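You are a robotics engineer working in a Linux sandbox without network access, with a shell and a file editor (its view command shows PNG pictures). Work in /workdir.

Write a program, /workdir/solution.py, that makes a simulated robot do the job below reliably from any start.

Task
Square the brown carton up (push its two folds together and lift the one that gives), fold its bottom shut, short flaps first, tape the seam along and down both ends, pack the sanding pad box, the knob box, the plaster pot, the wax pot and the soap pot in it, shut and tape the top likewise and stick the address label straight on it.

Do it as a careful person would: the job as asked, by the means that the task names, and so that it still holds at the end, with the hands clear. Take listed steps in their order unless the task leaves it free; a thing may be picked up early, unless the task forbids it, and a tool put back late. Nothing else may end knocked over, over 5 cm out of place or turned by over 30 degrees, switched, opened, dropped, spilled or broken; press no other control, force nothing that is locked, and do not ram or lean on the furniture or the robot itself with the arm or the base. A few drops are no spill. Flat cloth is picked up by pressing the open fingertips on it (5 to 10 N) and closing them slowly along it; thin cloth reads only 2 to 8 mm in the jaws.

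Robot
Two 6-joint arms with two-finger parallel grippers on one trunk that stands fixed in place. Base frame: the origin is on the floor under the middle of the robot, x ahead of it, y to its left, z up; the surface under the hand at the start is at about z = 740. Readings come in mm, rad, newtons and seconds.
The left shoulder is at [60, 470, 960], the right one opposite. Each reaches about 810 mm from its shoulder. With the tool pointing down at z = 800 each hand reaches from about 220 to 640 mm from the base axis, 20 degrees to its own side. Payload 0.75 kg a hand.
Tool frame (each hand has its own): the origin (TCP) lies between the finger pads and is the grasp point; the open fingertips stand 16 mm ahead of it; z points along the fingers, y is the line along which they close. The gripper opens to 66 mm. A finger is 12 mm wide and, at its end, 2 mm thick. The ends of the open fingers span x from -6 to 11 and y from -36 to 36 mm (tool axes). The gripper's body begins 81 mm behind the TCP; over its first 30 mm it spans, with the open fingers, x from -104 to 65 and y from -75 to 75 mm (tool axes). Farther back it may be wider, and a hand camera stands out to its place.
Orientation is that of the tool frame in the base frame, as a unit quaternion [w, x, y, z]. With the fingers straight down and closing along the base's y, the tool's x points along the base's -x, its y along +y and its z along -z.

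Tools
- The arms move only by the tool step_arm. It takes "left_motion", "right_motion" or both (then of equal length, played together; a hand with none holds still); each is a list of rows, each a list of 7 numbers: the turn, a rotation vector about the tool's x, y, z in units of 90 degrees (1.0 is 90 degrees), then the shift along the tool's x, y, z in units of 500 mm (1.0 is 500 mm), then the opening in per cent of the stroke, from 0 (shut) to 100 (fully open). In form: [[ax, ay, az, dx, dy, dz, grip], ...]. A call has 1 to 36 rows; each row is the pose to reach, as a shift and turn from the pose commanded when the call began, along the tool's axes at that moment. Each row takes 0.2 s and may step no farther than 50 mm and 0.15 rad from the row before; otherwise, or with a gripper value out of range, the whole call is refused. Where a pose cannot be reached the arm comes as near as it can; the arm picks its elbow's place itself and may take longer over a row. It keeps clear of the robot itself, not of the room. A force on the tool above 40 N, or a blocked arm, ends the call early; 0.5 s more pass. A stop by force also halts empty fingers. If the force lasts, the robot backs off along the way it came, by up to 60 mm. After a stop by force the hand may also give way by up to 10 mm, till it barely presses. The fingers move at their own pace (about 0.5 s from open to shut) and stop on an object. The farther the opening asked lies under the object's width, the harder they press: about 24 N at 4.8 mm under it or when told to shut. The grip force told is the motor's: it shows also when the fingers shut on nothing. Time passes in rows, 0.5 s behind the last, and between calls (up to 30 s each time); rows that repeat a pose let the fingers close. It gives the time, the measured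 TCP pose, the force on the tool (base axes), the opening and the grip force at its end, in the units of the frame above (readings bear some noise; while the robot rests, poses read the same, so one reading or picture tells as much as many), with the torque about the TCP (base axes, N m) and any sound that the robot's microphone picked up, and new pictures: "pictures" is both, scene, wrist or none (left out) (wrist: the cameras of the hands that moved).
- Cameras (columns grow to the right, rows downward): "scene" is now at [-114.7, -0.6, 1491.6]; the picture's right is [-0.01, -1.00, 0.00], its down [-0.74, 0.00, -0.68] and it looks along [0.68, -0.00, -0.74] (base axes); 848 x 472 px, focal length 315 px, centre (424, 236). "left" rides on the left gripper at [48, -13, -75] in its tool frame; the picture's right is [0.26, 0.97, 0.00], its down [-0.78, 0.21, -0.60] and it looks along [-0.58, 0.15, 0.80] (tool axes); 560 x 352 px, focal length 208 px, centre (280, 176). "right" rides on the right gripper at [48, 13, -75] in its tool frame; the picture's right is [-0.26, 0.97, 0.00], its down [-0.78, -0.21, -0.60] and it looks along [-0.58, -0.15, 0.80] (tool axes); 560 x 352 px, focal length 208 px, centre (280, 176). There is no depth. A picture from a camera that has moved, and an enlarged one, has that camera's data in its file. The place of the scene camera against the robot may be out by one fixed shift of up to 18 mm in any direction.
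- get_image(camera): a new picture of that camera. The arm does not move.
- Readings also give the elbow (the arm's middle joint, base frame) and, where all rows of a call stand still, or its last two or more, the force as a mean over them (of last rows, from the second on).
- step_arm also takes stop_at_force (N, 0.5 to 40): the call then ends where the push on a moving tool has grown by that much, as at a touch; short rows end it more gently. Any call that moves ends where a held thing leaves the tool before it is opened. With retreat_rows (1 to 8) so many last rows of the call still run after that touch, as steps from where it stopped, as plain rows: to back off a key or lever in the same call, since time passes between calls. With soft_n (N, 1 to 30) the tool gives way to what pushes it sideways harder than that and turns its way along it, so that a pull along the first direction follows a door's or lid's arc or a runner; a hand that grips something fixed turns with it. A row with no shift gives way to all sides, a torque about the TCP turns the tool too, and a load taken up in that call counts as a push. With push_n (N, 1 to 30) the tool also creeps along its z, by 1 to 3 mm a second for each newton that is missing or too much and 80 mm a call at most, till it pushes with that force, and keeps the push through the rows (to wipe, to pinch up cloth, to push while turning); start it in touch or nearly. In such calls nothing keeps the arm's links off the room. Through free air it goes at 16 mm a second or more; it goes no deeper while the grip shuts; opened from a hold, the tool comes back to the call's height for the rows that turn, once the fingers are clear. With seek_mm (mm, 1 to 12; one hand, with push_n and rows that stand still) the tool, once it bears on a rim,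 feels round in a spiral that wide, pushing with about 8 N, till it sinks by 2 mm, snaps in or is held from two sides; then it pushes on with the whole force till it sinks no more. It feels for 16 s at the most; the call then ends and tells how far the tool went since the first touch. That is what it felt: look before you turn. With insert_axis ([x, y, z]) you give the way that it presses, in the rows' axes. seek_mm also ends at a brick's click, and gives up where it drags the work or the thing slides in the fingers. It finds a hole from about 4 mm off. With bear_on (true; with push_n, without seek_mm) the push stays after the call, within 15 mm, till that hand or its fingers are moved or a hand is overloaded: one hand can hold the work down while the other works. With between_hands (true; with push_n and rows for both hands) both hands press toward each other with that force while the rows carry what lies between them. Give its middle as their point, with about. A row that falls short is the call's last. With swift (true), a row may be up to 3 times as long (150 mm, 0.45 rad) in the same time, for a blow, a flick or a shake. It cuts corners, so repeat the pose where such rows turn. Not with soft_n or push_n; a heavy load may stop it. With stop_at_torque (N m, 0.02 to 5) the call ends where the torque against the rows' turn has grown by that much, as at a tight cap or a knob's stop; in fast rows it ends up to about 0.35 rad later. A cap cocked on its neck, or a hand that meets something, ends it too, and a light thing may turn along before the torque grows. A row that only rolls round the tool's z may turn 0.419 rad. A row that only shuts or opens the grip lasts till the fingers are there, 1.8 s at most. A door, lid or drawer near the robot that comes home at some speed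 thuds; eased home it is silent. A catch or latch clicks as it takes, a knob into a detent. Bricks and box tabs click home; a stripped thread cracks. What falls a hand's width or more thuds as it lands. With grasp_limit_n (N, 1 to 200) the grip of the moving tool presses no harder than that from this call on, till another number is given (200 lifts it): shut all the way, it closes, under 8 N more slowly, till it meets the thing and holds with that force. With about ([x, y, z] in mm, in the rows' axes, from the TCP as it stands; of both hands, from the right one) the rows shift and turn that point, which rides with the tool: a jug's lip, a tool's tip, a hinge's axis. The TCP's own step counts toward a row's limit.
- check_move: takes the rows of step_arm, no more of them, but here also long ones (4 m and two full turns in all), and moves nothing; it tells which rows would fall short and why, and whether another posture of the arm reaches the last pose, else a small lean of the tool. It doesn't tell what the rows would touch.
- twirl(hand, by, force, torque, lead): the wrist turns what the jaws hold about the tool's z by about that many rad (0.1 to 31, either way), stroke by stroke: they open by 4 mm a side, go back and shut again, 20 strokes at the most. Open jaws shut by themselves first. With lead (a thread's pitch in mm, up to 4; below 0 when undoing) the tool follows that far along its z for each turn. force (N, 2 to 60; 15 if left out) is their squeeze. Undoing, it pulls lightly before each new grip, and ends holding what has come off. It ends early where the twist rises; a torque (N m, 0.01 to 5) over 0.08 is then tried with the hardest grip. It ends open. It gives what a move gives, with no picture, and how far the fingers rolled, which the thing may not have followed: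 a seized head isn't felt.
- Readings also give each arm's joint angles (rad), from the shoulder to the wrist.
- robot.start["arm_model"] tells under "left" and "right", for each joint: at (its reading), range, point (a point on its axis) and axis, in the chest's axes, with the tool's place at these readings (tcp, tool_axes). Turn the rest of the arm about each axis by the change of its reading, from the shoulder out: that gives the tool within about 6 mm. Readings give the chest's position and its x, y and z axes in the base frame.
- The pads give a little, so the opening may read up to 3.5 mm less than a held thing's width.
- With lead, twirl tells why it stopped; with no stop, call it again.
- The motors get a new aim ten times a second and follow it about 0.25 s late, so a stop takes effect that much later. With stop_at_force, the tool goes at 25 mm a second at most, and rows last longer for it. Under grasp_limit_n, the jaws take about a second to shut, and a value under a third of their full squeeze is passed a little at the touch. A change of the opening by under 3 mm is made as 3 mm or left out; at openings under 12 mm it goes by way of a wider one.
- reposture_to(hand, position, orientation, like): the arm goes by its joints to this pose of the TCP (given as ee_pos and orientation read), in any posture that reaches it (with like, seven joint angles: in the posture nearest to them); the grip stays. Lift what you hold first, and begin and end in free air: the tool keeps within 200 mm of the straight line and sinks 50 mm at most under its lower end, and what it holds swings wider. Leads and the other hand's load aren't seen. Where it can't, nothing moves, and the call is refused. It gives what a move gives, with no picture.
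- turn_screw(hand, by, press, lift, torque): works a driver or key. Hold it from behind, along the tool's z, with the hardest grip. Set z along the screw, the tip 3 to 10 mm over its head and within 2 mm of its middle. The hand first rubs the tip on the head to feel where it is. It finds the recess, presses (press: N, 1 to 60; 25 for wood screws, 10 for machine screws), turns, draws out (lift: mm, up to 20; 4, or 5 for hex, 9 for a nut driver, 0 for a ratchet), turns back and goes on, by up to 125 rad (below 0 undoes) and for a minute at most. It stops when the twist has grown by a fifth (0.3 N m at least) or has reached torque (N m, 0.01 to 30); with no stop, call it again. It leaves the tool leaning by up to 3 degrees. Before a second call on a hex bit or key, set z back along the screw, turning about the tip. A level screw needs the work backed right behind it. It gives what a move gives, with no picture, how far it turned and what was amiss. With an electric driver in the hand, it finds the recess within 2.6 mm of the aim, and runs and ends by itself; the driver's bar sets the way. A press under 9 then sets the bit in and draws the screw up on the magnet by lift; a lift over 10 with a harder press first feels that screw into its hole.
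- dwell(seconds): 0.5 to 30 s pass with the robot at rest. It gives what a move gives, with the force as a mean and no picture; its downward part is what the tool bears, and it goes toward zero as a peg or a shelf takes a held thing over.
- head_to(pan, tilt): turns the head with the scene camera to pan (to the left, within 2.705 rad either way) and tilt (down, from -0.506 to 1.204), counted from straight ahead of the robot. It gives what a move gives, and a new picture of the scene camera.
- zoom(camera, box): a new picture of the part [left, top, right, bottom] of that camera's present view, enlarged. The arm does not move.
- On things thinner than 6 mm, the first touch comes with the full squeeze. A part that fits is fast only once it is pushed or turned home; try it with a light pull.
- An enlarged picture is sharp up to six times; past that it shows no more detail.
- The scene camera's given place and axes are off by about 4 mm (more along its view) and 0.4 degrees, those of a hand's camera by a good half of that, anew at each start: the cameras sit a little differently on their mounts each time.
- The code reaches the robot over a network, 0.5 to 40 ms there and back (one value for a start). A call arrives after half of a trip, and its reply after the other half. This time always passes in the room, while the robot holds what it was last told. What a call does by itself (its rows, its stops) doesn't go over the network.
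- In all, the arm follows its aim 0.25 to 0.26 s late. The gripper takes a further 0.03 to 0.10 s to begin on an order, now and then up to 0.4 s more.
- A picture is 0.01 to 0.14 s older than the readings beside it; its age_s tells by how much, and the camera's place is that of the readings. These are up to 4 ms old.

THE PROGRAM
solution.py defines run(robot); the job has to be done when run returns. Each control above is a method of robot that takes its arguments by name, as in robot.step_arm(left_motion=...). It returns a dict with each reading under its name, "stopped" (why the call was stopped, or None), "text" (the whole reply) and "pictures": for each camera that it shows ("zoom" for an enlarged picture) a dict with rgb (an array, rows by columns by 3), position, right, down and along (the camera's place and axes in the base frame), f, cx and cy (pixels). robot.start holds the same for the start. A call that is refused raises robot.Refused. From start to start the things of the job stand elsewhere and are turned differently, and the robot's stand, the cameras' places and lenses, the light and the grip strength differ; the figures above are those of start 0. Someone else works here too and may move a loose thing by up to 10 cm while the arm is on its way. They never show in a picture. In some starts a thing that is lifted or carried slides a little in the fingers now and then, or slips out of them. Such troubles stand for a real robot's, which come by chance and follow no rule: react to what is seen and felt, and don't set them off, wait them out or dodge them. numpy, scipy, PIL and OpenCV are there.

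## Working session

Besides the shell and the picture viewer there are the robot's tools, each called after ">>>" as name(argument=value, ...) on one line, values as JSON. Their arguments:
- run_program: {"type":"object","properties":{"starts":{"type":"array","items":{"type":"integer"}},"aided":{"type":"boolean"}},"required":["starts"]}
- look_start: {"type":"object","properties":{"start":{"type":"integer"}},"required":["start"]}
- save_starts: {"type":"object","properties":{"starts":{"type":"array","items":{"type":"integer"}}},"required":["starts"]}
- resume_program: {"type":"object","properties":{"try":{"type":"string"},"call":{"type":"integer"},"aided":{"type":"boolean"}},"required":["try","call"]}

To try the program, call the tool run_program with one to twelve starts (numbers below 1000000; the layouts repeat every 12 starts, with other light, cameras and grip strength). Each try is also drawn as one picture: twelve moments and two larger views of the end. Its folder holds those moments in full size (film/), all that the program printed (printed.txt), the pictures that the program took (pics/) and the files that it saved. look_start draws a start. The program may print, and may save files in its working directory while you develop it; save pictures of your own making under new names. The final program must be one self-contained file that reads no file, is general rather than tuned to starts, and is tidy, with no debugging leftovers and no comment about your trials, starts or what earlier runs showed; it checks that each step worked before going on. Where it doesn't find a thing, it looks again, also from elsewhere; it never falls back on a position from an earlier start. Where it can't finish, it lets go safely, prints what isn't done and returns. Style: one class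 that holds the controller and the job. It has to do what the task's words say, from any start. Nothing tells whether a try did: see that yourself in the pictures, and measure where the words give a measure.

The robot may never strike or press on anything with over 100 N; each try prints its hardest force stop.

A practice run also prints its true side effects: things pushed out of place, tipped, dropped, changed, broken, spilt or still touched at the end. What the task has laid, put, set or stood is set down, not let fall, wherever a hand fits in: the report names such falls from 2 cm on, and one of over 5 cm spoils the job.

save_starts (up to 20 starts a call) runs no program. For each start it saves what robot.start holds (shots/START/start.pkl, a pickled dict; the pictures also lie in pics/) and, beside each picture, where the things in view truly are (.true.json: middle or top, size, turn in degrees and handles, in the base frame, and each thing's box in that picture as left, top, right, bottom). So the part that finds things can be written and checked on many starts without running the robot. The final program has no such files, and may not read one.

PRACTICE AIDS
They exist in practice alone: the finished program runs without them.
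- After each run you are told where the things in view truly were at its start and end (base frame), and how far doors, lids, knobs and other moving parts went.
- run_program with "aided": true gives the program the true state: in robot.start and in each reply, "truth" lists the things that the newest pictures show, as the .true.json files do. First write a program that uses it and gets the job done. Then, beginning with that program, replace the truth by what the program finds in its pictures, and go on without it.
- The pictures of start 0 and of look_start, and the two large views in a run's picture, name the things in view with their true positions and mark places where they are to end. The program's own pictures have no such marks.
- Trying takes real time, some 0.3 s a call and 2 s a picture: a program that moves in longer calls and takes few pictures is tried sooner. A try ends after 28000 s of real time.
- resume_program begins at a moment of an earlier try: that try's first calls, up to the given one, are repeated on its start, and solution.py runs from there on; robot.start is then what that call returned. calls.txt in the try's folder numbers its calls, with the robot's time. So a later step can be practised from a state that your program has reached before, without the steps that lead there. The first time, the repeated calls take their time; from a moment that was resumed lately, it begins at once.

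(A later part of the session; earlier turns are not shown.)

```bash
cd /workdir && cat src/40_find.py src/50_square.py
```

```text
    # ---------------------------------------------------------------- finding things

    @staticmethod
    def edge_field(view, faint):
        """For each pixel the doubled direction of its edge, of length near one where the edge is clear."""
        image = cv2.GaussianBlur(np.log(view.rgb.astype(np.float32) + 30), (0, 0), 1)
        gx, gy = (cv2.Sobel(image, cv2.CV_32F, *order) / 8 for order in ((1, 0), (0, 1)))
        xx, yy, xy = (gx * gx).mean(-1), (gy * gy).mean(-1), (gx * gy).mean(-1)
        return np.stack([yy - xx, -2 * xy], -1) / (xx + yy + faint ** 2)[..., None]

    @staticmethod
    def edge_scores(view, field, lines):
        """How well each line (guesses by lines by two ends) runs along an edge: about 0 to 1."""
        ends = project(view, lines)
        start, run = ends[:, :, 0], ends[:, :, 1] - ends[:, :, 0]
        pixels = start[:, :, None] + run[:, :, None] * np.linspace(0.06, 0.94, 10)[:, None]
        values = sample(field, pixels.reshape(len(lines), -1, 2)).reshape(pixels.shape).mean(2)
        doubled = 2 * np.arctan2(run[..., 1], run[..., 0])
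        return values[..., 0] * np.cos(doubled) + values[..., 1] * np.sin(doubled)

    @staticmethod
    def likeness(view, colour, bridge=1):
        """For each pixel, from 0 to 1, how much it is like this colour; gaps so wide in pixels are bridged."""
        ratio = np.log(cv2.blur(view.rgb, (2, 2)).astype(np.float32) + 20) - np.log(np.float32(colour) + 20)
        brighter = ratio.mean(-1)
        like = np.exp(-((ratio - brighter[..., None]) ** 2).sum(-1) / 0.25 ** 2 - brighter ** 2 / 0.5 ** 2)
        return cv2.morphologyEx(like, cv2.MORPH_CLOSE, np.ones((bridge, bridge)))

    def fit(self, view, shape, guess, reach, yaw_reach, faint=0.03):
        """The place and yaw near a guess at which a shape agrees best with a view, and how well (0 to 1)."""
        lines, field = np.array(shape.lines, float), self.edge_field(view, faint)
        size, pixel = np.ptp(lines[..., :2], axis=(0, 1)).max(), np.linalg.norm(guess.p - view.origin) / view.f
        likeness = None if shape.colour is None else self.likeness(view, shape.colour, int(4 / pixel) * 2 + 1)

        def agreement(blurred, places, R):
            score = self.edge_scores(view, blurred, lines @ R.T + places[:, None, None]).mean(1)
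            if likeness is None:
                return score
            coloured = sample(likeness, project(view, np.array(shape.spots) @ R.T + places[:, None])).mean(1)
            return score * (0.1 + 0.9 * coloured)

        best, spans = vec(*guess.p[:2], azimuth_of(guess.R[:, 0])), vec(reach, reach, yaw_reach)
        for step in [step for step in (5.0, 2.0, 0.7) if step < reach / 2]:
            steps = vec(step, step, np.degrees(2 * step / size))
            grids = [b + np.arange(-(r // s), r // s + 1) * s for b, r, s in zip(best, spans, steps)]
            places = np.array(list(product(grids[0], grids[1], [guess.p[2]])))
            blurred = cv2.GaussianBlur(field, (0, 0), max(0.5 * step / pixel, 0.8))
            scores = np.array([agreement(blurred, places, turn(Z, yaw)) for yaw in grids[2]])
            i, j = np.unravel_index(scores.argmax(), scores.shape)
            best, spans = vec(*places[j, :2], grids[2][i]), np.minimum(1.7 * steps, spans)
        return Way(vec(*best[:2], guess.p[2]), turn(Z, best[2])), scores[i, j]

    def found(self, view, shape, guess, reach, yaw_reach, least, faint=0.03):
        """The pose of a shape near a guess, or None where it agrees less than the least."""
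        pose, score = self.fit(view, shape, guess, reach, yaw_reach, faint)
        return pose if score > least else None

    def search(self, name, centre, size, find, hand=None):
        """Find a thing in a space with the scene camera; failing that, look from above with a free hand."""
        pose = find(self.look_at(centre, size))
        if pose is None and hand:
            self.enter(**{hand: [Way(vec(min(centre[0], 480) - 130, centre[1], TABLE + 340), frame(-Z, x=-X))]})
            pose = find(self.look_from(hand))
            self.park(hand)
        if pose is None:
            raise Trouble(f'the {name} is not seen')
        return pose

    def find_flat(self, view):
        """The flat carton: the middle of its lowest long wall, with x towards the right fold."""
        lines, middle = [], vec(85, 0, 0)
        for w in (-1, 1):
            lines += chain((-117.5, 55 * w, 7.5), (-117.5, 131 * w, 7.5), (47.5, 131 * w, 13.5), (47.5, 55 * w, 13.5))
            lines += chain((52.5, 55 * w, 13.5), (52.5, 135 * w, 13.5), (287.5, 135 * w, 13.5), (287.5, 55 * w, 13.5))
        pose = self.found(view, Shape(lines - middle), Way(vec(440, 0, TABLE), turn(Z, -90)), 150, 35, 0.4)
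        return pose and Way(pose.p - pose.R @ middle, pose.R)

    def see_flat(self):
        return self.search('flat carton', vec(450, 0, TABLE), (480, 640, 0), self.find_flat, 'left')

    def see_sleeve(self):
        """The opened carton on its long wall: the place under its middle, and the angle of its short walls."""
        def shape(angle):
            lean, top = 85 * np.cos(np.radians(angle)) * X, (170 * np.sin(np.radians(angle)) + 5) * Z
            lines = chain(vec(-118, -135, 2) - lean, vec(118, -135, 2) - lean)
            lines += [(vec(x, -131, 8) - lean, vec(x, -131, -6) + top + lean) for x in (-122, 122)]
            lines += [(vec(x, -50, 0) + top + lean, vec(x, 50, 0) + top + lean) for x in (-123.5, 123.5)]
            return Shape(lines + chain(*rectangle(top + lean, 236, 270)))

        def find(view):
            fits = [(*self.fit(view, shape(angle), self.carton, 90, 20), angle) for angle in range(62, 100, 4)]
            pose, score, angle = max(fits, key=lambda fit: fit[1])
            return (pose, angle) if score > 0.33 else None

        self.carton, angle = self.search('opened carton', self.carton.p + 90 * Z, (400, 480, 180), find, 'left')
        return angle

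    def see_carton(self, height, hand='right', reach=110):
        """The standing carton, whose top edges are at this height."""
        def find(view):
            lines = box_edges(rectangle(height * Z, 247, 177), (view.origin - self.carton.p) @ self.carton.R)
            return self.found(view, Shape(lines), self.carton, reach, reach / 4, 0.3)

        self.carton = self.search('carton', self.carton.p + height / 2 * Z, (290 + reach, 290 + reach, height), find, hand)
        return self.carton

    @staticmethod
    def shape_of(good, eye=None):
        """A good's top; with the camera's place in the good's axes, also what it sees of the sides."""
        length, width, height = good.size
        top = height * Z
        corners = ring(top, length / 2) if good.round else rectangle(top, length, width)
        lines = chain(*corners)
        if eye is not None and good.round:
            foot = ring(0 * Z, length / 2, azimuth_of(eye) - 88, azimuth_of(eye) + 88, 1)
            lines += 2 * [(point, point + top) for point in foot]
        elif eye is not None:
            lines = box_edges(corners, eye)
        return Shape(lines, [top + f * (corner - top) for corner in corners for f in (0.5, 0.8)], good.colour)

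    def fit_good(self, view, good, guess, reach, yaw_reach=10):
        shape = self.shape_of(good, (view.origin - guess.p) @ guess.R)
        return self.fit(view, shape, guess, reach, 0 if good.round else yaw_reach, 0.02)

    def find_good(self, view, good):
        """Where a good stands, or None."""
        guess = Way(vec(500, 390, BOARD), np.eye(3))
        if good.round:
            pose, score = self.fit_good(view, good, self.fit_good(view, good, guess, 240)[0], 6)
        else:
            rough, _ = self.fit(view, self.shape_of(good), guess, 240, 90)
            pose, score = max((self.fit_good(view, good, Way(rough.p, rough.R @ turn(Z, yaw)), 45) for yaw in (0, 90)),
                              key=lambda fit: fit[1])
        return pose if score > (0.45 if good.round else 0.2) else None

    def see_goods(self, goods):
        """Where those of these goods stand that are seen; the first has to be."""
        def find(view):
            poses = {good: self.find_good(view, good) for good in goods}
            return poses[goods[0]] and {good: pose for good, pose in poses.items() if pose}

        return self.search(goods[0].name, vec(500, 390, BOARD + 30), (500, 440, 80), find, 'left')

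    def find_gun(self, view):
        """The lying tape gun, or None."""
        top = ROLL + 25 * Z
        lines = chain(*ring(top, 53)) + chain(*ring(top, 36.5))
        lines += 3 * chain((-25, -8, -12), (-148, -8, -12)) + 3 * chain((-25, -27.5, 11), (-148, -27.5, 11))
        spots = ring(top, 26, count=6) + [vec(x, -18.5, 10) for x in range(-140, -40, 15)]
        return self.found(view, Shape(lines, spots, RED), Way(vec(440, -300, TABLE + 29), np.eye(3)), 160, 40, 0.25)

    def gun_below(self, gun):
        """Where the right hand, which is over the handle, sees the gun; None if it is not about there."""
        lines = [line for radius in (53, 36.5) for line in chain(*ring(ROLL + 25 * Z, radius, 130, 230, 5))]
        lines += 3 * [((-35, across, 11), (-145, across, 11)) for across in (-8, -29)]
        return self.found(self.look_from('right'), Shape(lines), gun, 14, 3, 0.6)

    def see_gun(self):
        return self.search('tape gun', vec(440, -320, TABLE + 30), (480, 360, 60), self.find_gun, 'right')

    def find_label(self, view, guess, reach):
        """The address label, with x along it towards the top of its print, or None."""
        corners = rectangle(0 * Z, 114, 76)
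        shape = Shape(chain(*corners), [0.9 * corner for corner in corners], WHITE)
        return self.found(view, shape, guess, reach, 40, 0.35, 0.06)

    def see_label(self, guess, reach):
        size = (130 + 2 * reach, 100 + 2 * reach, 0)
        return self.search('label', guess.p, size, lambda view: self.find_label(view, guess, reach), 'right')

    # ---------------------------------------------------------------- squaring up

    @staticmethod
    def poke(flat, hand, along, height, lean=15, grip=100.0, push=0 * Z):
        """The outer fingertip so far from the flat carton's left fold, with the hand leaning outwards."""
        side, u = SIDE[hand], flat.R[:, 0]
        R = frame(heading(azimuth_of(u) + 90 - 90 * side, 90 - lean), y=-u)
        return tip_at(flat.p + flat.R @ vec(along - 120, -36, height), R, grip, push, vec(2, 0.33 * side * grip, 16))

    def room_to_square(self, flat, goods, gun):
        """How near the hands and the folds come to other things when the carton is opened where it lies."""
        ways = [self.poke(flat, *stage) for stage in (('left', -9, 4), ('left', 14, 0, 30), ('right', 419, 8))]
        hands = np.concatenate([way.p + hand_outline(66) @ way.R.T for way in ways])
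        folds = flat.p + np.array(list(product((-120, 291), range(-135, 136, 15), [0]))) @ flat.R.T
        return min(room_round(goods + gun, hands), room_round(goods, folds) - 25, room_round(gun, folds) + 4)

    def slide_flat(self, flat, goal):
        """Press two fingertips on the flat carton and draw it over the table."""
        def tips(f, above, force=0.0):
            R = turn(Z, f * azimuth_of(flat.R.T @ goal.R[:, 0])) @ flat.R
            return {hand: tip_at(flat.p + f * (goal.p - flat.p) + R @ vec(along, 0, height + above),
                                 R @ frame(heading(90, 80), x=-Y), 0.0, -force * Z)
                    for hand, along, height in zip(HANDS, (-85, 240), (8, 13))}

        self.enter(**self.per_hand([tips(0, 120), tips(0, 0), tips(1, 0)]), grip=0.0)
        self.move(**tips(0, 15))
        self.settle(*HANDS, within=3)
        self.move(**self.per_hand([tips(0, 0), tips(0, 0, 6)]), step=6)
        self.move(**tips(1, 0, 6), step=8)
        for _ in range(2):
            self.shift(**{hand: (way.p - self.pose(hand)[0]) * (X + Y) for hand, way in tips(1, 0).items()}, step=4)
        self.move(**self.per_hand([tips(1, 8), tips(1, 120)]))
        self.park()

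    def make_room(self):
        """Slide the flat carton to where the hands fit beside both folds."""
        goods, gun = list(self.see_goods(GOODS).items()), self.see_gun()
        gun = [(part, Way(gun.p + gun.R @ place, gun.R)) for part, place in GUN_PARTS]
        places = [Way(vec(x, y, TABLE), turn(Z, yaw))
                  for x, y, yaw in product(range(420, 460, 8), range(20, 140, 4), range(-99, -83, 3))]
        goal = max(places, key=lambda place: min(self.room_to_square(place, goods, gun), 20)
                   - 0.1 * abs(place.p[0] - 436) - 0.4 * abs(azimuth_of(place.R[:, 0]) + 90))
        enough = min(self.room_to_square(goal, goods, gun) - 5, 8)
        for _ in range(3):
            flat = self.see_flat()
            near = np.linalg.norm(flat.p - goal.p) < 12 and abs(azimuth_of(flat.R.T @ goal.R[:, 0])) < 3
            if near and self.room_to_square(flat, goods, gun) > enough:
                return flat
            self.slide_flat(flat, goal)
        return self.see_flat()

    def open_flat(self, flat):
        """Push the folds together, lift the right one, and bend the walls over until they stay square."""
        u, table = flat.R[:, 0], dict.fromkeys(HANDS, 0.0)

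        def poke(hand, along, height, *arguments, **options):
            return self.poke(flat, hand, along, height + table[hand], *arguments, **options)

        def outer_tip(hand):
            return self.point(hand, vec(2, 33 * SIDE[hand], 16))

        def opened(angle, force, lean=43, grip=0.0):
            c, s = np.cos(np.radians(angle)), np.sin(np.radians(angle))
            slid = np.clip(175 - (62 * c / s if 170 * s > 62 else 170 * c), 2, 100)
            return dict(left=poke('left', slid - 2 * s, 3 - min(angle / 4, 4), lean, grip, force * u),
                        right=poke('right', slid + 240 + 170 * c, 4 + 170 * s,
                                   push=-force * unit((240 + 170 * c) * u + 170 * s * Z)))

        paths = {hand: [poke(hand, along, height) for height in (130, 14)] for hand, along in zip(HANDS, (-9, 419))}
        self.enter(**paths, grip=100.0)
        self.move(**paths)
        self.settle(*HANDS)
        for hand in HANDS:
            if not self.touch(hand, -30 * Z):
                raise Trouble('the table is not felt beside the carton')
            table[hand] = outer_tip(hand)[2] - TABLE
        for off in (9, 1):
            self.move(poke('left', -off, 3), poke('right', 410 + off, 10), step=3)
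            self.settle(*HANDS, within=0.8)
        for force in (4, 12):
            self.move(Way(push=force * u), Way(push=-force * u))
        apart = np.linalg.norm(outer_tip('left') - outer_tip('right'))
        first = [opened(*stage, 100) for stage in ((2, 12, 15), (7, 12, 15), (12, 10, 22), (20, 8, 30), (28, 6, 38))]
        self.move(**self.per_hand(first[1:]), step=6)
        if np.linalg.norm(outer_tip('left') - outer_tip('right')) > apart - 5:
            self.move(**self.per_hand(first[::-1]), step=8)
            self.move(**{hand: path[::-1] for hand, path in paths.items()}, step=10)
            raise Trouble('the carton only tilts')
        self.move(**opened(35, 4, 43, 100), step=8)
        self.move(**opened(35, 4), ramp=True)
        self.move(**self.per_hand([opened(*stage) for stage in ((50, 2), (70, 1), (90, 0), (100, 0))]), step=8)
        self.move(right=Way(push=-4 * Z))
        self.move(Way(self.arms['left'].way.p - 25 * u + 8 * Z), opened(110, 0)['right']._replace(push=-4 * Z), step=6)
        self.shift(left=-30 * u + 120 * Z)
        self.shift(left=-60 * u + 60 * Z)
        self.move(right=[opened(angle, 0)['right']._replace(push=-4 * Z) for angle in (120, 130, 136)], step=8)
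        self.wait(25)
        self.move(right=[opened(angle, 0)['right'] for angle in (125, 110, 95, 80)], step=10)
        self.shift(right=90 * u + 80 * Z)
        self.park()
        self.carton = Way(flat.p + 105 * u, flat.R)

    def square_up(self):
        self.open_flat(self.make_room())
        if self.see_sleeve() < 74:
            raise Trouble('the carton does not stay square')
```

```bash
cd /workdir && cat src/55_fold.py src/60_tape.py
```

```text
    # ---------------------------------------------------------------- turning the carton over

    @staticmethod
    def pinch(centre, height, azimuth, roll=90, depth=28, grip=0.0, dips=(0, -25)):
        """Both hands on the ends of two short flaps, which reach to 131 mm from this middle of the carton."""
        R = turn(Z, azimuth) @ turn(X, -roll)
        return {hand: tip_at(vec(*centre, TABLE + height) + R @ vec(-SIDE[hand] * 121.75, depth - 131, 0),
                             R @ frame(heading(90, dip), x=-Z), grip) for hand, dip in zip(HANDS, dips)}

    def stand_up(self):
        """Take the lying sleeve by its short bottom flaps, stand it bottom up and turn it to the work place."""
        start, azimuth, lying, middle = self.carton.p[:2], azimuth_of(self.carton.R[:, 0]), vec(440, -10), vec(385, -15)
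        approach = [self.pinch(start, height, azimuth, 0, depth, 80, (42, 42))
                    for height, depth in ((230, -30), (135, -20), (88.5, 28))]
        rolling = [self.pinch(lying + f * (middle - lying), 88.5 * np.cos(f * np.pi / 2) + 135 * np.sin(f * np.pi / 2)
                              + 36 * np.sqrt(f * (1 - f)), -90, 90 * f, dips=(20, 20)) for f in np.linspace(0, 1, 7)]
        self.enter(**self.per_hand(approach + rolling), grip=80)
        self.move(**approach[1])
        self.settle(*HANDS, within=2.5)
        self.move(**approach[2], step=15)
        self.move(Way(grip=0.0), Way(grip=0.0))
        self.move(**self.pinch(lying, 88.5, -90, 0, dips=(42, 42)), step=8, swing=2)
        self.carton = Way(vec(*lying, TABLE), turn(Z, -90))
        self.move(Way(grip=45.0), Way(grip=45.0))
        self.move(**self.pinch(lying, 88.5, -90, 0, grip=45.0, dips=(20, 20)))
        self.move(**rolling[0])
        self.move(**self.per_hand(rolling[1:-1]), step=20, swing=5)
        self.move(**rolling[-1], step=8, swing=3)
        self.move(Way(grip=45.0), Way(grip=45.0))
        self.carton = Way(vec(*middle, TABLE) + 5 * X, turn(Z, -89))
        self.move(**self.pinch(self.carton.p[:2], 135, -89, grip=45.0))
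        self.carry_round(BOTTOM_UP)
        self.see_carton(BOTTOM_UP + WALL + FLAP)

    def carry_round(self, base):
        """Shut the fingers on the upright short flaps and set the carton down at its work place."""
        start, azimuth, goal, height = self.carton.p[:2], azimuth_of(self.carton.R[:, 0]), WORK_PLACE[base], base + 52.5
        path = [self.pinch(start + f * (goal - start), height + up, azimuth + f * (WORK_AZIMUTH - azimuth))
                for f, up in ((0, 0), (0, 12), (0.25, 12), (0.5, 12), (0.75, 12), (1, 12), (1, -1))]
        self.move(**path[0])
        self.move(**self.per_hand(path[1:-1]), step=20, swing=5)
        self.carton = Way(vec(*goal, TABLE), turn(Z, WORK_AZIMUTH))
        self.move(**path[-1], step=5)
        self.move(Way(grip=60.0), Way(grip=60.0))
        self.move(**self.pinch(goal, height, WORK_AZIMUTH, depth=-50, grip=60.0), step=20)
        self.park()

    def put_in_place(self, base):
        """Look at the open carton, and carry it to its work place unless it stands there."""
        for _ in range(3):
            carton = self.see_carton(base + WALL + FLAP)
            place, azimuth = carton.p[:2], azimuth_of(carton.R[:, 0])
            if np.linalg.norm(place - WORK_PLACE[base]) < 12 and abs(azimuth - WORK_AZIMUTH) < 4:
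                return carton
            above = [self.pinch(place, base + 52.5, azimuth, depth=depth, grip=100.0) for depth in (-50, -18, 28)]
            self.enter(**self.per_hand(above), grip=100.0)
            self.move(**above[1])
            self.settle(*HANDS, within=2.5)
            self.move(**above[2], step=15)
            self.carry_round(base)
        raise Trouble('the carton does not come to its work place')

    def turn_over(self):
        """Take two opposite corners of the carton in the open fingers and roll it over about that diagonal."""
        diagonal, middle, line, low, high = unit((-101.5, 64, 0)), vec(410, -15), 102.0, 82, 106

        def corners(centre, height, azimuth, f=0.0, force=6.0, out=0.0):
            R = turn(Z, azimuth - azimuth_of(diagonal)) @ turn(diagonal, -180 * f)
            return {hand: tip_at(vec(*centre, TABLE + height) + SIDE[hand] * (120 + out) * R @ diagonal,
                                 R @ frame(heading(48 - 90 * SIDE[hand], 34 - 68 * f), x=Z), 100.0,
                                 -SIDE[hand] * force * R @ diagonal) for hand in HANDS}

        carton = self.see_carton(BOTTOM_UP + WALL + CARD)
        start, azimuth = carton.p[:2], azimuth_of(carton.R @ diagonal)
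        approach = [corners(start, height, azimuth, 0, 0, out) for height, out in ((290, 62), (high, 50), (high, 12))]
        rolling = [corners(start, high + 25, azimuth)]
        rolling += [corners(middle, np.interp(f, [0, 0.2, 0.6, 1], [175, 218, 218, 115]), line, f)
                    for f in np.linspace(0, 1, 13)]
        leave = [corners(middle, height, line, 1, force, out) for height, force, out in (
            (low + 1, 6, 0), (low + 2, 0, 0), (low + 5, 0, 45), (200, 0, 65), (290, 0, 40))]
        self.enter(**self.per_hand(approach + rolling + leave), grip=100.0)
        self.move(**self.per_hand(approach[:2]))
        self.move(**approach[2], step=15)
        self.settle(*HANDS, within=2.5)
        self.move(**self.per_hand([corners(start, high, azimuth, 0, force) for force in (0, 3, 6)]), step=4)
        self.move(**self.per_hand(rolling), step=14)
        self.carton = Way(vec(*middle, TABLE), turn(Z, line + azimuth_of(diagonal)))
        self.move(**leave[0], step=6)
        self.move(**self.per_hand(leave[1:3]), step=12)
        self.move(**self.per_hand(leave[3:]))
        self.park()
        self.see_carton(UPRIGHT + WALL + FLAP)

    # ---------------------------------------------------------------- folding the flaps

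    @staticmethod
    def fork(rim, hand, tip, roll, gap, dip=36, finger=-1, push=(0, 0, 0), splay=0, flap=-1):
        """The open fingers astride the near (-1) or far (1) long flap, pointing in from the hand's own end.

        tip is where the inner (-1) or outer (1) finger ends: so far in from the end, in from the hinge of the
        long flap and above it; push is along the same axes. A roll lifts the outer finger over the inner one.
        """
        axes, sense = np.c_[SIDE[hand] * rim.R[:, 0], -flap * rim.R[:, 1], Z], SIDE[hand] * flap
        R = frame(heading(azimuth_of(axes[:, 0]) + SIDE[hand] * splay, dip), x=-Z) @ turn(Z, sense * roll)
        return tip_at(rim.p + axes @ (tip - vec(120, 85, 0)), R, gap / 0.66, axes @ push,
                      vec(2, sense * finger * gap / 2, 16))

    def spread_long_flaps(self, rim):
        """Bend the long flaps outwards a little, so that the corners of the short ones pass between them."""
        path = [{hand: self.fork(rim, hand, (127, inside, up), 0, 66, 52, 1, flap=SIDE[hand]) for hand in HANDS}
                for inside, up in ((20, 135), (16, 66), (-4, 66), (-30, 58), (-4, 66), (16, 66), (20, 135))]
        self.enter(**self.per_hand(path), grip=100.0)
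        self.move(**path[1], step=20)
        self.settle(*HANDS, within=3)
        self.move(**self.per_hand(path[2:4]), step=6)
        self.move(**self.per_hand(path[4:]), step=12)

    def fold_flaps(self, rim):
        """Fold the short flaps and hold them down until a long one lies on them; the left hand ends holding all."""
        def both(*arguments, **options):
            return {hand: self.fork(rim, hand, *arguments, **options) for hand in HANDS}

        def short(angle, radius, roll, force=0.0):
            c, s = np.cos(np.radians(angle)), np.sin(np.radians(angle))
            return both((radius * s - 7 * c, 44, radius * c + 9 * s - 4), roll, 66, push=(force * c, 0, -force * s),
                        splay=np.interp(angle, [-15, 60], [8, 0]))

        def far_long(angle, roll, force, radius=64):
            c, s = np.cos(np.radians(angle)), np.sin(np.radians(angle))
            return self.fork(rim, 'left', (65, radius * s - 4 * c, radius * c + 6 * s), roll, 66, 42, 1,
                             (0, force * c, -force * s), flap=1)

        shorts = [short(-8, 135, 5), short(-12, 62, 10), short(0, 62, 10), short(30, 58, 12, 3), short(60, 48, 18, 4),
                  short(85, 38, 25, 6), both((31, 44, -3), 30, 66, push=(0, 0, -14))]
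        near_long = [self.fork(rim, 'right', (31, 44, -3), roll, gap, push=(0, 0, -14))
                     for roll, gap in ((50, 66), (65, 66), (80, 66), (92, 66), (92, 50))]
        leave = [self.fork(rim, 'left', tip, roll, 66)
                 for tip, roll in (((31, 50, 8), 25), ((-25, 56, 40), 20), ((-30, 75, 120), 0))]
        self.spread_long_flaps(rim)
        self.move(**self.per_hand(shorts[:2]))
        self.settle(*HANDS, within=2.5)
        self.move(**self.per_hand(shorts[2:]), step=10)
        self.move(right=near_long, swing=4, ramp=True)
        self.move(left=leave[:2], step=12)
        self.move(left=[leave[2], far_long(-10, -20, 0, radius=120), far_long(-18, -20, 0)])
        self.move(left=[far_long(0, -25, 0), far_long(20, -25, 1), far_long(45, -25, 3), far_long(60, -20, 4)], step=10)
        self.move(left=far_long(60, 0, 6), swing=4)
        self.move(right=[self.fork(rim, 'right', tip, 92, 62, splay=splay)
                         for tip, splay in (((29, 46, 3), 0), ((-18, 46, 28), 3), ((-40, 10, 50), 15))], step=12)
        self.move(left=self.fork(rim, 'left', (60, 85, 3), 0, 56, 42, 0, (0, 0, -12)), step=8, ramp=True)
        self.shift(right=vec(-20, -110, 60))
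        self.park('right')

    # ---------------------------------------------------------------- taping

    @staticmethod
    def over_handle(gun, height, grip=None, back=0.0):
        """The right hand over the lying gun's handle, with its large camera towards the handle's end."""
        return Way(gun.p + gun.R @ (HANDLE + vec(back, 0, height)), frame(-Z, x=gun.R[:, 0]), grip)

    def take_gun(self):
        """Lift the gun by its handle; its head sinks until the handle rests against the gripper."""
        arm = self.arms['right']
        for _ in range(3):
            gun = self.see_gun()
            self.enter(right=[self.over_handle(gun, height) for height in (230, -6)], grip=70.0)
            self.move(right=self.over_handle(gun, 70))
            self.settle('right')
            seen = self.gun_below(gun)
            if seen:
                gun = seen
                self.move(right=self.over_handle(gun, -6), step=12)
                self.settle('right')
                self.move(right=Way(grip=0.0))
                if 17 < self.width('right') < 27:
                    break
                self.move(right=Way(grip=70.0))
            self.move(right=self.over_handle(gun, 230))
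            self.park('right')
        else:
            raise Trouble('the tape gun could not be gripped')
        self.gun = gun
        self.move(right=[self.over_handle(gun, height, back=back)
                         for back, height in ((15, 60), (45, 120), (75, 165), (75, 260))], step=12)
        arm.contact, arm.weight, arm.bias = GUN_IN_HAND.p + GUN_IN_HAND.R @ ROLLER, 4.0, np.zeros(6)

    @staticmethod
    def gun_way(roller, travel, tilt, push=0 * Z):
        """The way point that holds the gun's roller there, with the handle leading at this tilt."""
        s, c = np.sin(np.radians(tilt)), np.cos(np.radians(tilt))
        R = np.c_[-s * Z - c * travel, c * Z - s * travel, np.cross(Z, travel)] @ GUN_IN_HAND.R.T
        return tip_at(roller, R, None, push, GUN_IN_HAND.p + GUN_IN_HAND.R @ ROLLER)

    def put_gun_back(self):
        """Set the gun's head on the table and lower the handle until the gun lies where it lay."""
        arm, gun = self.arms['right'], self.gun
        path = [self.over_handle(gun, height, back=back) for back, height in ((75, 260), (75, 165), (75, 135))]
        self.enter(right=path)
        self.move(right=path[1], step=20)
        self.settle('right', within=3)
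        self.move(right=path[2], step=8)
        arm.weight, arm.contact = 0.0, np.zeros(3)
        self.move(right=[self.over_handle(gun, height, back=back) for back, height in ((36, 92), (9, 46), (-3, 8))],
                  step=10)
        self.settle('right', within=3)
        self.move(right=self.over_handle(gun, -4, back=-5), step=4)
        self.move(right=Way(grip=70.0))
        self.gun = None
        self.move(right=self.over_handle(gun, 200), step=25)
        self.park('right')

    def draw_tape(self, rim):
        """Roll the tape up the right end, along the seam and down the left end, and tear it off there."""
        u, aside = rim.R[:, 0], np.zeros(3)

        def roller(along, up, tilt, inward=0.0, down=0.0):
            return self.gun_way(rim.p + rim.R @ (vec(along, 0, up) + aside), -u, tilt,
                                rim.R @ vec(-np.sign(along) * inward, 0, -down))

        def roll(*stages, step=5, steer=Y):
            self.move(right=[roller(*stage) for stage in stages], step=step)
            along, up = stages[-1][:2]
            reached = (self.point('right', self.arms['right'].contact) - rim.p) @ rim.R
            aside[:] = np.clip(aside - 0.7 * steer * (reached - vec(along, 0, up)), -22, 22)

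        def steady(along, across, up, azimuth=-54, dip=45, grip=0.0, force=0.0):
            return tip_at(rim.p + rim.R @ vec(along, across, up), rim.R @ frame(heading(azimuth, dip), x=-Z), grip,
                          -force * Z)

        self.enter(right=[roller(190, 30, 85), roller(150, -58, 85)])
        self.move(right=[roller(175, -20, 85), roller(150, -58, 85)], step=15)
        self.settle('right')
        roll((135.5, -58, 85), (135.5, -58, 85, 4), step=4)
        roll((135.5, -8, 85, 4))
        roll((135.5, 0, 85, 3.5), (132, 8.5, 84, 2.5, 4), (123.5, 12, 80, 0, 6), step=4)
        roll((114, 12, 55, 0, 8), (90, 12, 55, 0, 8), step=4)
        roll((54, 12, 55, 0, 8))
        self.move(left=[steady(-78, 0, 18, 0, 42, 85.0), steady(-100, 15, 40, 0, 42), steady(-100, 100, 45, 0, 55),
                        steady(-70, 110, 45, -40, 58), steady(-10, 66, 25)], step=20)
        self.move(left=steady(-10, 62, 0, force=10), step=6)
        roll((-30, 12, 55, 0, 8), step=8)
        roll((-105, 12, 48, 0, 8), step=8)
        roll((-123.5, 12, 44, 0, 8), (-133, 9, 40, 0, 6), (-136, 2, 40, 0, 3), (-137, -6, 40, 0, 1), step=4)
        aside[1:] += -6, -12
        roll((-135.5, -9, 40, 5), steer=Y + Z)
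        for up in (-22, -40, -58):
            roll((-135.5, up, 40, 5), step=4, steer=Y + Z)
        roll((-135.5, -58, 58, 3))
        self.move(right=[roller(-175, -45, 65), roller(-205, 10, 74)], step=10)
        self.move(left=steady(-10, 90, 40), right=roller(-190, 50, 78))
        self.shift(left=vec(-20, 150, 60))
        self.park('left')
        self.move(right=roller(150, 60, 85))

    def seal(self, base):
        """Fold the upper flaps shut and tape them."""
        carton = self.put_in_place(base)
        self.fold_flaps(Way(carton.p + (base + WALL - 0.5) * Z, carton.R))
        carton = self.see_carton(base + WALL + CARD, None, 30)
        self.take_gun()
        self.draw_tape(Way(carton.p + (base + WALL + 2) * Z, carton.R))
        self.put_gun_back()
        self.see_carton(base + WALL + CARD)
```

```bash
cd /workdir && cat src/70_pack.py src/90_run.py dev/harness.py dev/dry.py dev/mk.sh dev/e1.py dev/e2.py dev/ed.py dev/lg.sh
```

```text
    # ---------------------------------------------------------------- packing

    @staticmethod
    def carry(start, end):
        """A way from over the goods to over the carton, which rises above the flaps first."""
        spin = from_rotvec(rotvec(end.R @ start.R.T) / 4)
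        return [Way(vec(*(0.75 * start.p + 0.25 * end.p)[:2], end.p[2]), spin @ start.R), end]

    def plan_packing(self, good, standing, carton):
        """The way points that take a good, from the side where the hand has most room, and set it in its place."""
        pose, lift, up = standing[good], max(14, good.size[2] - 21) * Z, TABLE + WALL + FLAP
        others = [(other, standing[other]) for other in standing if other != good]
        target = carton.p + carton.R @ good.place + lift
        R = carton.R @ frame(heading(good.yaw, 90 - good.lean), x=-heading(good.yaw))
        clear = up + 6 - ((hand_outline(0) - FINGERTIP) @ R.T)[48:, 2].min()
        inside = [tip_at(vec(*target[:2], up + 22) + lift - 20 * carton.R[:, 0], turn(carton.R[:, 1], -14) @ R),
                  tip_at(vec(*target[:2], clear), R), tip_at(target + 9 * Z, R), tip_at(target, R)]
        options, sides = [], range(0, 360, 15 if good.round else 180 if good.size[0] > 60 else 90)
        for side, more in product(sides, (0, 8) if good.round else (0, -8, -14)):
            azimuth = azimuth_of(pose.R[:, 0]) + side
            R = frame(heading(azimuth, 90 - good.lean - more), x=-heading(azimuth))
            grasp = tip_at(pose.p + lift, R)
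            before = Way(grasp.p - 70 * R[:, 2], R)
            room = room_round(others, np.concatenate([p + hand_outline(66) @ R.T for p in np.linspace(before.p, grasp.p, 6)]))
            path = [Way(before.p + 80 * Z, R), before, grasp, Way(grasp.p + 120 * Z, R)]
            margin = ease('left', path + self.carry(path[3], inside[0]) + inside)
            if margin > 0:
                width = good.size[0 if side % 180 else 1]
                options.append((min(room, 20) + 40 * min(margin, 0.3) - 1.5 * abs(more), width, more, path))
        if not options:
            raise Trouble(f'the {good.name} is out of reach')
        _, width, more, path = max(options, key=lambda option: option[0])
        sunk = good.size[0] / 2 * np.sin(np.radians(abs(more))) * Z
        return width, path, inside[:2] + [Way(way.p + sunk / 2, way.R) for way in inside[2:]]

    def pack(self, good):
        """Take a good from where it stands and set it down in the carton."""
        carton = self.put_in_place(UPRIGHT)
        standing = self.see_goods(GOODS[GOODS.index(good):])
        width, (above, before, grasp, high), inside = self.plan_packing(good, standing, carton)
        self.enter(left=[above], grip=100.0)
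        self.move(left=before)
        self.settle('left')
        views = self.look_from('left'), self.look_at(standing[good].p + 30 * Z, (160, 160, 80))
        if max(self.fit_good(view, good, standing[good], 5, 3)[1] for view in views) < 0.25:
            raise Trouble(f'the {good.name} is no longer where it was seen')
        self.move(left=grasp, step=15)
        self.settle('left')
        self.move(left=Way(grip=0.0))
        if not -5 < self.width('left') - width < 3:
            raise Trouble(f'the {good.name} is not between the fingers')
        self.move(left=[high] + self.carry(high, inside[0]))
        self.move(left=inside[1], step=20)
        self.settle('left')
        self.move(left=inside[2], step=15)
        self.settle('left')
        self.move(left=inside[3], step=3)
        self.move(left=Way(grip=min(100.0, (width + 9) / 0.66)))
        self.move(left=inside[1], step=15)
        self.move(left=inside[0])
        self.park('left')

    # ---------------------------------------------------------------- labelling

    @staticmethod
    def label_hold(label, shift, grip, back=0.0, dip=12, tilt=0):
        """The right hand on the corner of a label's free end, coming in from the side."""
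        along = heading(75, dip)
        return tip_at(label.p + label.R @ (vec(-47, -22, 0) + shift - back * along),
                      label.R @ turn(Y, -tilt) @ frame(along, y=Z), grip)

    def take_label(self):
        """Pinch the end of the label that stands out from the feeder, and draw it off."""
        label = self.see_label(Way(vec(420, -470, TABLE + 75), np.eye(3)), 200)
        path = [self.label_hold(label, 110 * Z, 50.0, 60), self.label_hold(label, 0, 50.0, 45), self.label_hold(label, 0, 50.0)]
        self.enter(right=path, grip=50.0)
        self.move(right=path[1])
        self.settle('right')
        if not self.find_label(self.look_at(label.p, (200, 200, 0)), label, 5):
            raise Trouble('the label is no longer where it was seen')
        self.move(right=path[2], step=10)
        self.settle('right')
        self.move(right=Way(grip=0.0))
        self.move(right=[self.label_hold(label, shift, 0.0)
                         for shift in ((-8, 0, 5), (-20, 0, 20), (-28, 0, 50), (-30, 0, 100))], step=6)
        self.shift(right=90 * Z)

    def stick_label(self):
        """Lay the label on the near long flap, along the seam, and press it on all over."""
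        carton = self.see_carton(UPRIGHT + WALL + CARD)
        place = Way(carton.p + carton.R @ vec(0, -42, WALL + 2), carton.R)

        def hold(up, grip=0.0, back=0.0, dip=10, tilt=0):
            return self.label_hold(Way(place.p, place.R @ turn(Z, 2)), (1, 7, up), grip, back, dip, tilt)

        def press(along, across, up=0.0, force=0.0):
            return tip_at(place.p + place.R @ vec(along, across, up), place.R @ frame(heading(-25, 55), y=-heading(-25)),
                          0.0, -force * Z)

        def dab(along, across):
            return [press(along, across, 9), press(along, across), *2 * [press(along, across, 0, 4)], press(along, across, 9)]

        self.take_label()
        self.enter(right=[hold(120, dip=4, tilt=10), hold(8)])
        self.move(right=hold(40, dip=4, tilt=10))
        self.settle('right')
        self.move(right=[hold(18, dip=6, tilt=6), hold(8)], step=4)
        self.settle('right')
        self.enter(left=[press(0, 22, 110), press(48, 22)], grip=0.0)
        self.move(left=press(0, 22, 12))
        self.settle('left')
        self.move(left=dab(0, 22) + dab(24, 22) + dab(44, 22) + dab(44, 0) + dab(24, 0) + dab(5, 5)[:-1], step=10)
        self.move(right=hold(13, 20.0), ramp=True, step=2)
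        self.move(right=hold(13, 20.0, 28), step=5)
        self.move(right=[hold(60, 20.0, 40), hold(120, 20.0, 50)])
        self.park('right')
        self.move(left=press(5, 5, 9))
        for row, across in enumerate((30, 10, -10, -30)):
            self.move(left=[way for along in np.linspace(48, -48, 7) * (-1) ** row for way in dab(along, across)], step=18)
        self.shift(left=110 * Z)
        self.park('left')
        label = self.see_label(place, 30)
        if abs(azimuth_of(self.see_carton(UPRIGHT + WALL + CARD).R.T @ label.R[:, 0])) > 8:
            print('The label is not straight.')

    # ---------------------------------------------------------------- the job

    def withdraw(self):
        """Ease off, set down what is held, and take both hands out of the way."""

    def attempt(self, name, step, *arguments):
        """Do a step, up to three times; tell whether it worked."""
        for _ in range(1):
            try:
                step(*arguments)
                return True
            except (Trouble, self.robot.Refused) as trouble:
                print(f'Trying to {name}: {trouble}.')
                self.withdraw()
        return False

    def work(self):
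        """Do the job step by step, and tell what is not done."""
        steps = [('calibrate the cameras', self.calibrate), ('square the carton up', self.square_up),
                 ('stand the carton bottom up', self.stand_up), ('shut and tape the bottom', self.seal, BOTTOM_UP),
                 ('turn the carton over', self.turn_over), *((f'pack the {good.name}', self.pack, good) for good in GOODS),
                 ('shut and tape the top', self.seal, UPRIGHT), ('stick the label on', self.stick_label)]
        for done, step in enumerate(steps):
            if not self.attempt(*step):
                print('Not done:', ', '.join(name for name, *_ in steps[done:]))
                return


def run(robot):
    Packer(robot).work()

# ======================= dev harness =======================
import json, pickle, time, os, sys, glob
from PIL import Image
np.set_printoptions(precision=1, suppress=True, linewidth=200)
_log = open('log.txt', 'w', buffering=1)
_print = print; DRY = False; OBST = {}
def print(*a): _print(*a, file=_log)
class _P(pickle.Pickler):
    def persistent_id(s, o): return (type(o).__name__, tuple(o)) if isinstance(o, tuple) and hasattr(o, '_fields') else None
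class _U(pickle.Unpickler):
    def persistent_load(s, i): return globals()[i[0]](*i[1])
def _f(v): return '(' + ','.join(f'{x:.0f}' for x in v) + ')'
def _caller():
    f = sys._getframe(2); skip = ('call', 'move', 'shift', 'touch', 'roll', 'fit', 'found', '<lambda>', '<genexpr>', '<listcomp>', '<dictcomp>', 'find')
    while f.f_code.co_name in skip: f = f.f_back
    return f.f_code.co_name, f.f_lineno - f.f_code.co_firstlineno
class Dev(Packer):
    TRACE = ('slide_flat', 'open_flat', 'stand_up', 'carry_round', 'turn_over', 'fold_flaps', 'spread_long_flaps', 'take_gun', 'draw_tape', 'put_gun_back', 'pack', 'take_label', 'stick_label')
    def __init__(s, robot, load=None, stop=99):
        s.n = 0; s.truth = {}; s.t0 = time.time(); s.done = 0
        Packer.__init__(s, robot); s.note(robot.start)
        if load: s.__dict__.update(_U(open('/workdir/runs/' + load + '.pkl', 'rb')).load())
        for a in s.arms.values(): a.__dict__.setdefault('load', None)
        s.stop = stop; s.count = 0
    def note(s, o):
        for t in o.get('truth') or []: s.truth[t['name']] = t
    def call(s, control, **k):
        o = Packer.call(s, control, **k); s.n += 1; s.note(o)
        if o.get('stopped'): print(f'   [{s.n}] STOPPED', o['stopped'][:200])
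        if control in ('step_arm', 'dwell'):
            for l in o['text'].split('\n'):
                if l.strip() and not l.lower().startswith(('t:', 'stop', 'left_', 'right_', 'chest', 'head', 'left joints', 'right joints')): print(f'   [{s.n}] !!', l[:200])
        return o
    def save(s, name):
        with open(name + '.pkl', 'wb') as f: _P(f).dump({k: v for k, v in s.__dict__.items() if k not in ('robot', 'reading', 't0', 'dbg')})
        print('== saved', name, 'at call', s.n, 't', s.reading['t'], 'wall', round(time.time() - s.t0))
    def attempt(s, name, *a):
        s.count += 1
        if s.count <= s.done or s.count > s.stop: return True
        print('== step', s.count, name); ok = Packer.attempt(s, name, *a)
        if ok: s.done = s.count; s.save(f'c{s.count}')
        else: print('== FAILED', name); s.trace('fail', 0, HANDS)
        return ok
    def keep(s, view, name):
        Image.fromarray(view.rgb).save(name + '.png'); pickle.dump((tuple(view._replace(rgb=None)), s.truth), open(name + '.view', 'wb')); return view
    def search(s, name, centre, size, find, hand=None):
        def traced(view):
            s.keep(view, f'{s.n:03}_see'); s.scores = []; r = find(view)
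            o = r if isinstance(r, dict) else {0: r if isinstance(r, Way) or r is None else r[0]}
            print(f'[{s.n}] see {name}', ' '.join('None' if w is None else f'{_f(w.p[:2])}{azimuth_of(w.R[:, 0]):.1f}' for w in o.values()), f'{max(s.scores):.2f}', r[1] if type(r) is tuple else '', '| true', s.true_of(name)); return r
        return Packer.search(s, name, centre, size, traced, hand)
    def fit(s, *a, **k):
        r = Packer.fit(s, *a, **k); s.__dict__.setdefault('scores', []).append(r[1]); f = _caller()[0]
        if f in ('fit_good', 'gun_below', 'find_label') and a[3] in (5, 14): s.keep(a[0], f'{s.n:03}_chk{len(s.scores) % 2}'); print(f'      check {(r[0].p - a[2].p)[:2]} {r[1]:.2f}')
        return r
    def true_of(s, name):
        t = s.truth
        if name in ('carton', 'opened carton'):
            for a, b in (('brown carton left wall', 'brown carton right wall'), ('brown carton', 'brown carton back wall')):
                if a in t and b in t: return _f((vec(*t[a]['centre']) + t[b]['centre'])[:2] / 2) + str(t['brown carton']['yaw'])
        k = {'flat carton': 'brown carton', 'tape gun': 'red tape gun', 'label': 'address label'}.get(name, name)
        return _f(t[k]['centre'][:2]) + str(t[k]['yaw']) if k in t else '?'
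    def move(s, left=None, right=None, **k):
        f, line = _caller()
        try: Packer.move(s, left, right, **k)
        finally:
            if f in s.TRACE and not DRY: s.trace(f, line, [h for h, w in zip(HANDS, (left, right)) if w is not None])
    def trace(s, f, line, hands):
        t = f'[{s.n}] {f}:{line}'
        for h in hands:
            p, R = s.pose(h); a = s.arms[h]; c = p + R @ a.contact if a.contact.any() else s.point(h)
            if s.carton is not None and f in ('fold_flaps', 'spread_long_flaps', 'draw_tape', 'pack', 'stick_label'): c = (c - s.carton.p) @ s.carton.R
            t += f' | {h[0]}{_f(c)} e{_f(p - a.way.p)}{np.degrees(np.linalg.norm(rotvec(R @ a.way.R.T))):.0f}d F{_f(s.reading[h + "_ft_force"])} w{s.width(h):.0f}'
        if not hasattr(s, 'overview'): return print(t)
        s.truth = {k: v for k, v in s.truth.items() if 'carton' not in k}
        centre, size = ((430, 0, 850), (330, 520, 250))
        if f in ('take_gun', 'put_gun_back', 'take_label'): centre, size = (420, -320, 850), (330, 420, 250)
        if f == 'pack': centre, size = (450, 180, 850), (330, 700, 250)
        v = s.look_at(vec(*centre), size); Image.fromarray(v.rgb).save(f'{s.n:03}_{f[:5]}{line}.jpg', quality=88); T = s.truth
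        c = T.get('brown carton')
        if c and f not in ('take_gun', 'put_gun_back', 'take_label', 'pack'):
            t += f" || {_f(c['centre'])}{c['yaw']:.0f}/{c['tilt']} " + ' '.join(''.join(w[0] for w in k.split()[2:4]) + str(round(v['now'], 1 if abs(v['now']) < 4 else None)) for k, v in sorted(T.items()) if 'now' in v and (abs(v['now']) > 0.7) and not (k.endswith('wall') and 'left' not in k))
        if f in ('take_gun', 'put_gun_back', 'draw_tape') and 'red tape gun' in T and 'right' in hands:
            g = T['red tape gun']; p, R = s.pose('right'); t += f" gun{_f((vec(*g['centre']) - p) @ R)}{_f((vec(*g['handles'][0]) - p) @ R)}"
        if f == 'pack' and c and s.carton is not None:
            t += ' || ' + ' '.join(f"{g.name[:3]}{_f((vec(*k['centre']) - g.size[2] / 2 * Z - s.carton.p) @ s.carton.R)}{k['tilt']}" for g in GOODS if (k := T.get(g.name)) and k['centre'][1] < 230)
        if 'label' in f and (k := T.get('address label')): t += f" lab{_f(k['centre'])}{k['yaw']:.0f}/{k['tilt']}"
        print(t)
"""kinematic dry run of the job on the layouts: python dev/dry.py [starts]"""
import os, sys, builtins, traceback
sys.path.insert(0,'/workdir/dev'); import lays
src=''.join(open(f).read() for f in sorted(lays.glob.glob('/workdir/src/[0-8]*.py'))); G={'__name__':'sol'}
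exec(compile(src,'solution.py','exec'),G); globals().update({k:v for k,v in G.items() if not k.startswith('__')}); G['DEAD_BAND']=0*DEAD_BAND; G['STIFFNESS']=STIFFNESS*1e3
def hull(h,q,grip):
    p,R=forward(h,q); g=grip*.33; S=[]
    for s in (-1,1):
        for z,r in ((14,3),(0,7),(-20,12),(-45,20)): S.append((vec(2,s*(g+r),z),r))
        for y in (20,55): S.append((vec(0,s*y,-88),21))
    S+=[(vec(55,-13*SIDE[h],-78),13),(vec(35,-8*SIDE[h],-95),10),(vec(-82,0,-110),32),(vec(-40,0,-125),22),(vec(0,0,-130),28),(vec(0,0,-165),32),(vec(0,0,-200),36)]
    held=GUN_IN_HAND
    if h=='right' and F.b.arms[h].weight:
        S+=[(held.p+held.R@vec(38+28*np.cos(a),9.5+28*np.sin(a),0),27) for a in np.arange(6)*1.047]+[(held.p+held.R@vec(141.5,-50.5,c),12) for c in (-16,0,16)]+[(held.p+held.R@vec(a,b,0),14) for a,b in ((-140,-18.5),(-110,-18.5),(100,-25))]
    C=[p+R@c for c,r in S]; r=[r for c,r in S]
    W=p-R[:,2]*199.7; E=SHOULDER*vec(1,SIDE[h],1)+about(2,-SIDE[h]*q[0])@about(1,q[1])@UPPER_ARM
    for f in (.15,.3,.45,.6,.8,1): C.append(W+f*(E-W)); r.append(32)
    return np.array(C),np.array(r,float)
class Fake:
    Refused=ZeroDivisionError
    def __init__(s): s.q={h:PARKED.copy() for h in HANDS}; s.g={h:100. for h in HANDS}; s.t=0; s.n=0; s.start=s.reply(); s.flags={}
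    def reply(s,stopped=None):
        o=dict(t=round(s.t,1),stopped=stopped,text='')
        for h in HANDS:
            p,R=forward(h,s.q[h]); x,y,z,w=Rotation.from_matrix(R).as_quat()
            o.update({h+'_ee_pos':p,h+'_orientation':[w,x,y,z],h+'_joint angles':np.insert(s.q[h],2,0),h+'_grip_width':s.g[h]*.66,h+'_ft_force':[0,0,0]})
        return o
    def dwell(s,seconds): s.t+=seconds; return s.reply()
    def step_arm(s,**k):
        s.n+=1; rows={h:k[h+'_motion'] for h in HANDS if h+'_motion' in k}; P0={h:forward(h,s.q[h]) for h in rows}
        st=[f for f in traceback.extract_stack() if f.filename=='solution.py']; swinging=any(f.name=='swing_to' for f in st)
        fr=[f for f in st if f.name not in ('call','move','shift','touch','swing_to','enter','park','settle','roll')][-1]; where=f'{s.b.stepname[-6:]} {fr.name}:{fr.lineno}'
        def flag(key,v): s.flags[where,key]=min(s.flags.get((where,key),1e9),v)
        N=len(next(iter(rows.values()))); prev=dict(P0)
        if 'stop_at_force' in k: N=4
        for i in range(N):
            for h in rows:
                r=np.array(rows[h][i]); p,R=P0[h][0]+P0[h][1]@r[3:6]*500,P0[h][1]@from_rotvec(r[:3]*np.pi/2)
                if np.linalg.norm(p-prev[h][0])>50 or np.linalg.norm(rotvec(R.T@prev[h][1]))>.15: flag(h+' ROWSTEP',-np.linalg.norm(p-prev[h][0]))
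                prev[h]=p,R; q=inverse(h,p,R)
                if abs(q-s.q[h]).max()>.4: flag(h+' jump',-abs(q-s.q[h]).max())
                s.q[h]=q; s.g[h]=r[6]; m=np.minimum(q-JOINT_MIN,JOINT_MAX-q)
                if m.min()<.06: flag(h+f' limit{m.argmin()+1}',m.min())
            H={h:hull(h,s.q[h],s.g[h]) for h in HANDS}
            d=(np.linalg.norm(H['left'][0][:,None]-H['right'][0][None],axis=2)-H['left'][1][:,None]-H['right'][1][None]).min()
            if d<15: flag('HANDS',d)
            for h in rows:
                C,r=H[h]; d=(np.linalg.norm(np.maximum(C[:,[0,2]]-(190,833),0),axis=1)-r).min()
                if d<22: flag(h+' deck',d)
                d=(C[:,2]-r)[C[:,0]>240].min(initial=999)-740
                if d<-3: flag(h+' table',d)
                for name,(w,size) in s.b.obstacles().items():
                    if not swinging and (name=='carton' or (name,fr.name) in (('gun','take_gun'),('gun','put_gun_back'),('handle','take_gun'),('handle','put_gun_back'),('feeder','take_label')) or name[:4]==s.b.stepname[9:13]): continue
                    L=(C-vec(*w.p[:2],TABLE+size[2]/2))@w.R; e=np.maximum(abs(L)-vec(*size)/2,0)
                    if name=='gun' or 'pot' in name: e=np.c_[np.maximum(np.hypot(L[:,0],L[:,1])-size[0]/2,0),e[:,2]]
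                    d=(np.linalg.norm(e,axis=1)-r).min()
                    if d<(18 if swinging else 6): flag(h+' '+name+' swing'*swinging,d)
        s.t+=N*.2+.5
        return s.reply('touch' if 'stop_at_force' in k else None)
class Mock(Packer):
    def setup(s,L):
        s.L=L; s.goods={g:L.goods[h] for g,h in zip(GOODS,lays.GOODS)}; s.flat=L.flat; s.size=None; s.w=0
    def attempt(s,name,*a):
        s.stepname=name; ok=Packer.attempt(s,name,*a)
        if name.startswith('pack'): s.goods.pop(a[1])
        return ok
    def obstacles(s):
        o={g.name:(w,(*g.size[:2],g.size[2]+9)) for g,w in s.goods.items()}; L=s.L
        o['feeder']=(Way(L.label.p+25*L.label.R[:,0],L.label.R),(118,120,75)); o['leaflet']=(Way(vec(760,-20,0),np.eye(3)),(170,480,260))
        if s.gun is None: o['gun']=(Way(L.gun.p+L.gun.R@ROLL,L.gun.R),(106,106,58)); o['handle']=(Way(L.gun.p+L.gun.R@vec(-88,-18.5,0),L.gun.R),(130,22,43))
        if s.size and s.carton: o['carton']=(s.carton,s.size)
        return o
    def calibrate(s): pass
    def settle(s,*a,**k): pass
    def look_at(s,*a): pass
    look_from=look_at
    def see_flat(s): return s.flat
    def slide_flat(s,flat,goal): Packer.slide_flat(s,flat,goal); s.flat=goal; print('   goal',goal.p[:2],round(azimuth_of(goal.R[:,0])),end=' ')
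    def see_sleeve(s): s.size=(247,270,177); return 86
    def carry_round(s,base): s.size=(247,177,base+189); Packer.carry_round(s,base)
    def see_carton(s,height,*a): s.size=(247,177,height); return s.carton
    def see_goods(s,goods): return {g:s.goods[g] for g in goods}
    def see_gun(s): s.w=22; return s.L.gun
    def gun_below(s,g): return g
    def point(s,h,c=FINGERTIP): s.k=getattr(s,'k',0)+1; return Packer.point(s,h,c)
    def see_label(s,guess,reach): return s.L.label if reach>100 else guess
    def find_label(s,v,g,r): return g
    def fit_good(s,v,good,g,*a): return g,1
    def plan_packing(s,*a): r=Packer.plan_packing(s,*a); s.w=r[0]; return r
    def width(s,h): return s.w
    def __getattr__(s,n):
        if n.startswith('check_'): return lambda *a,**k: None
        raise AttributeError(n)
for n in dir(Packer):
    if n.startswith('check_'): setattr(Mock,n,lambda *a,**k:True)
ALL={}
for st in (list(map(int,sys.argv[1:])) or range(12)):
    F=Fake(); F.b=Mock(F); F.b.setup(lays.layout(st)); print(st,end=' '); F.b.work(); print('t',round(F.t),'calls',F.n)
    for k,v in F.flags.items(): ALL.setdefault(k,[]).append(f'{st}:{v:.2f}' if 'limit' in k[1] or 'jump' in k[1] else f'{st}:{v:.0f}')
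for k,v in ALL.items(): print(*k,' '.join(v) if len(v)<7 else f'{len(v)}x {min(v,key=lambda x:float(x.split(":")[1]))}')
#!/bin/bash
# mk.sh [exp files] -> dev build; no args -> final build
cd /workdir
if [ $# -eq 0 ]; then cat src/[0-9]*.py > solution.py; else cat src/[0-8]*.py dev/harness.py "$@" > solution.py; fi
python -m py_compile solution.py
def run(robot):
    Dev(robot,stop=5).work()
def run(robot):
    Dev(robot,load='058_start7/c3',stop=5).work()
import os; os.chdir('/workdir')
def sub(p,a,b):
    s=open(p).read(); assert s.count(a)==1,(p,a,s.count(a)); open(p,'w').write(s.replace(a,b))
def between(p,a,b,new):
    s=open(p).read(); i=s.index(a); j=s.index(b,i); open(p,'w').write(s[:i]+new+s[j:])
#!/bin/bash
# lg.sh run start from-pattern [lines]
sed -n "/$3/,\$p" /workdir/runs/$1_start$2/log.txt | grep -v "^Not done" | sed 's/ w66//g; s/spread_long_flaps/spread/; s/fold_flaps/fold/; s/open_flat/open/; s/; the commanded.*//' | cut -c1-${W:-175} | head -n ${4:-40}
```

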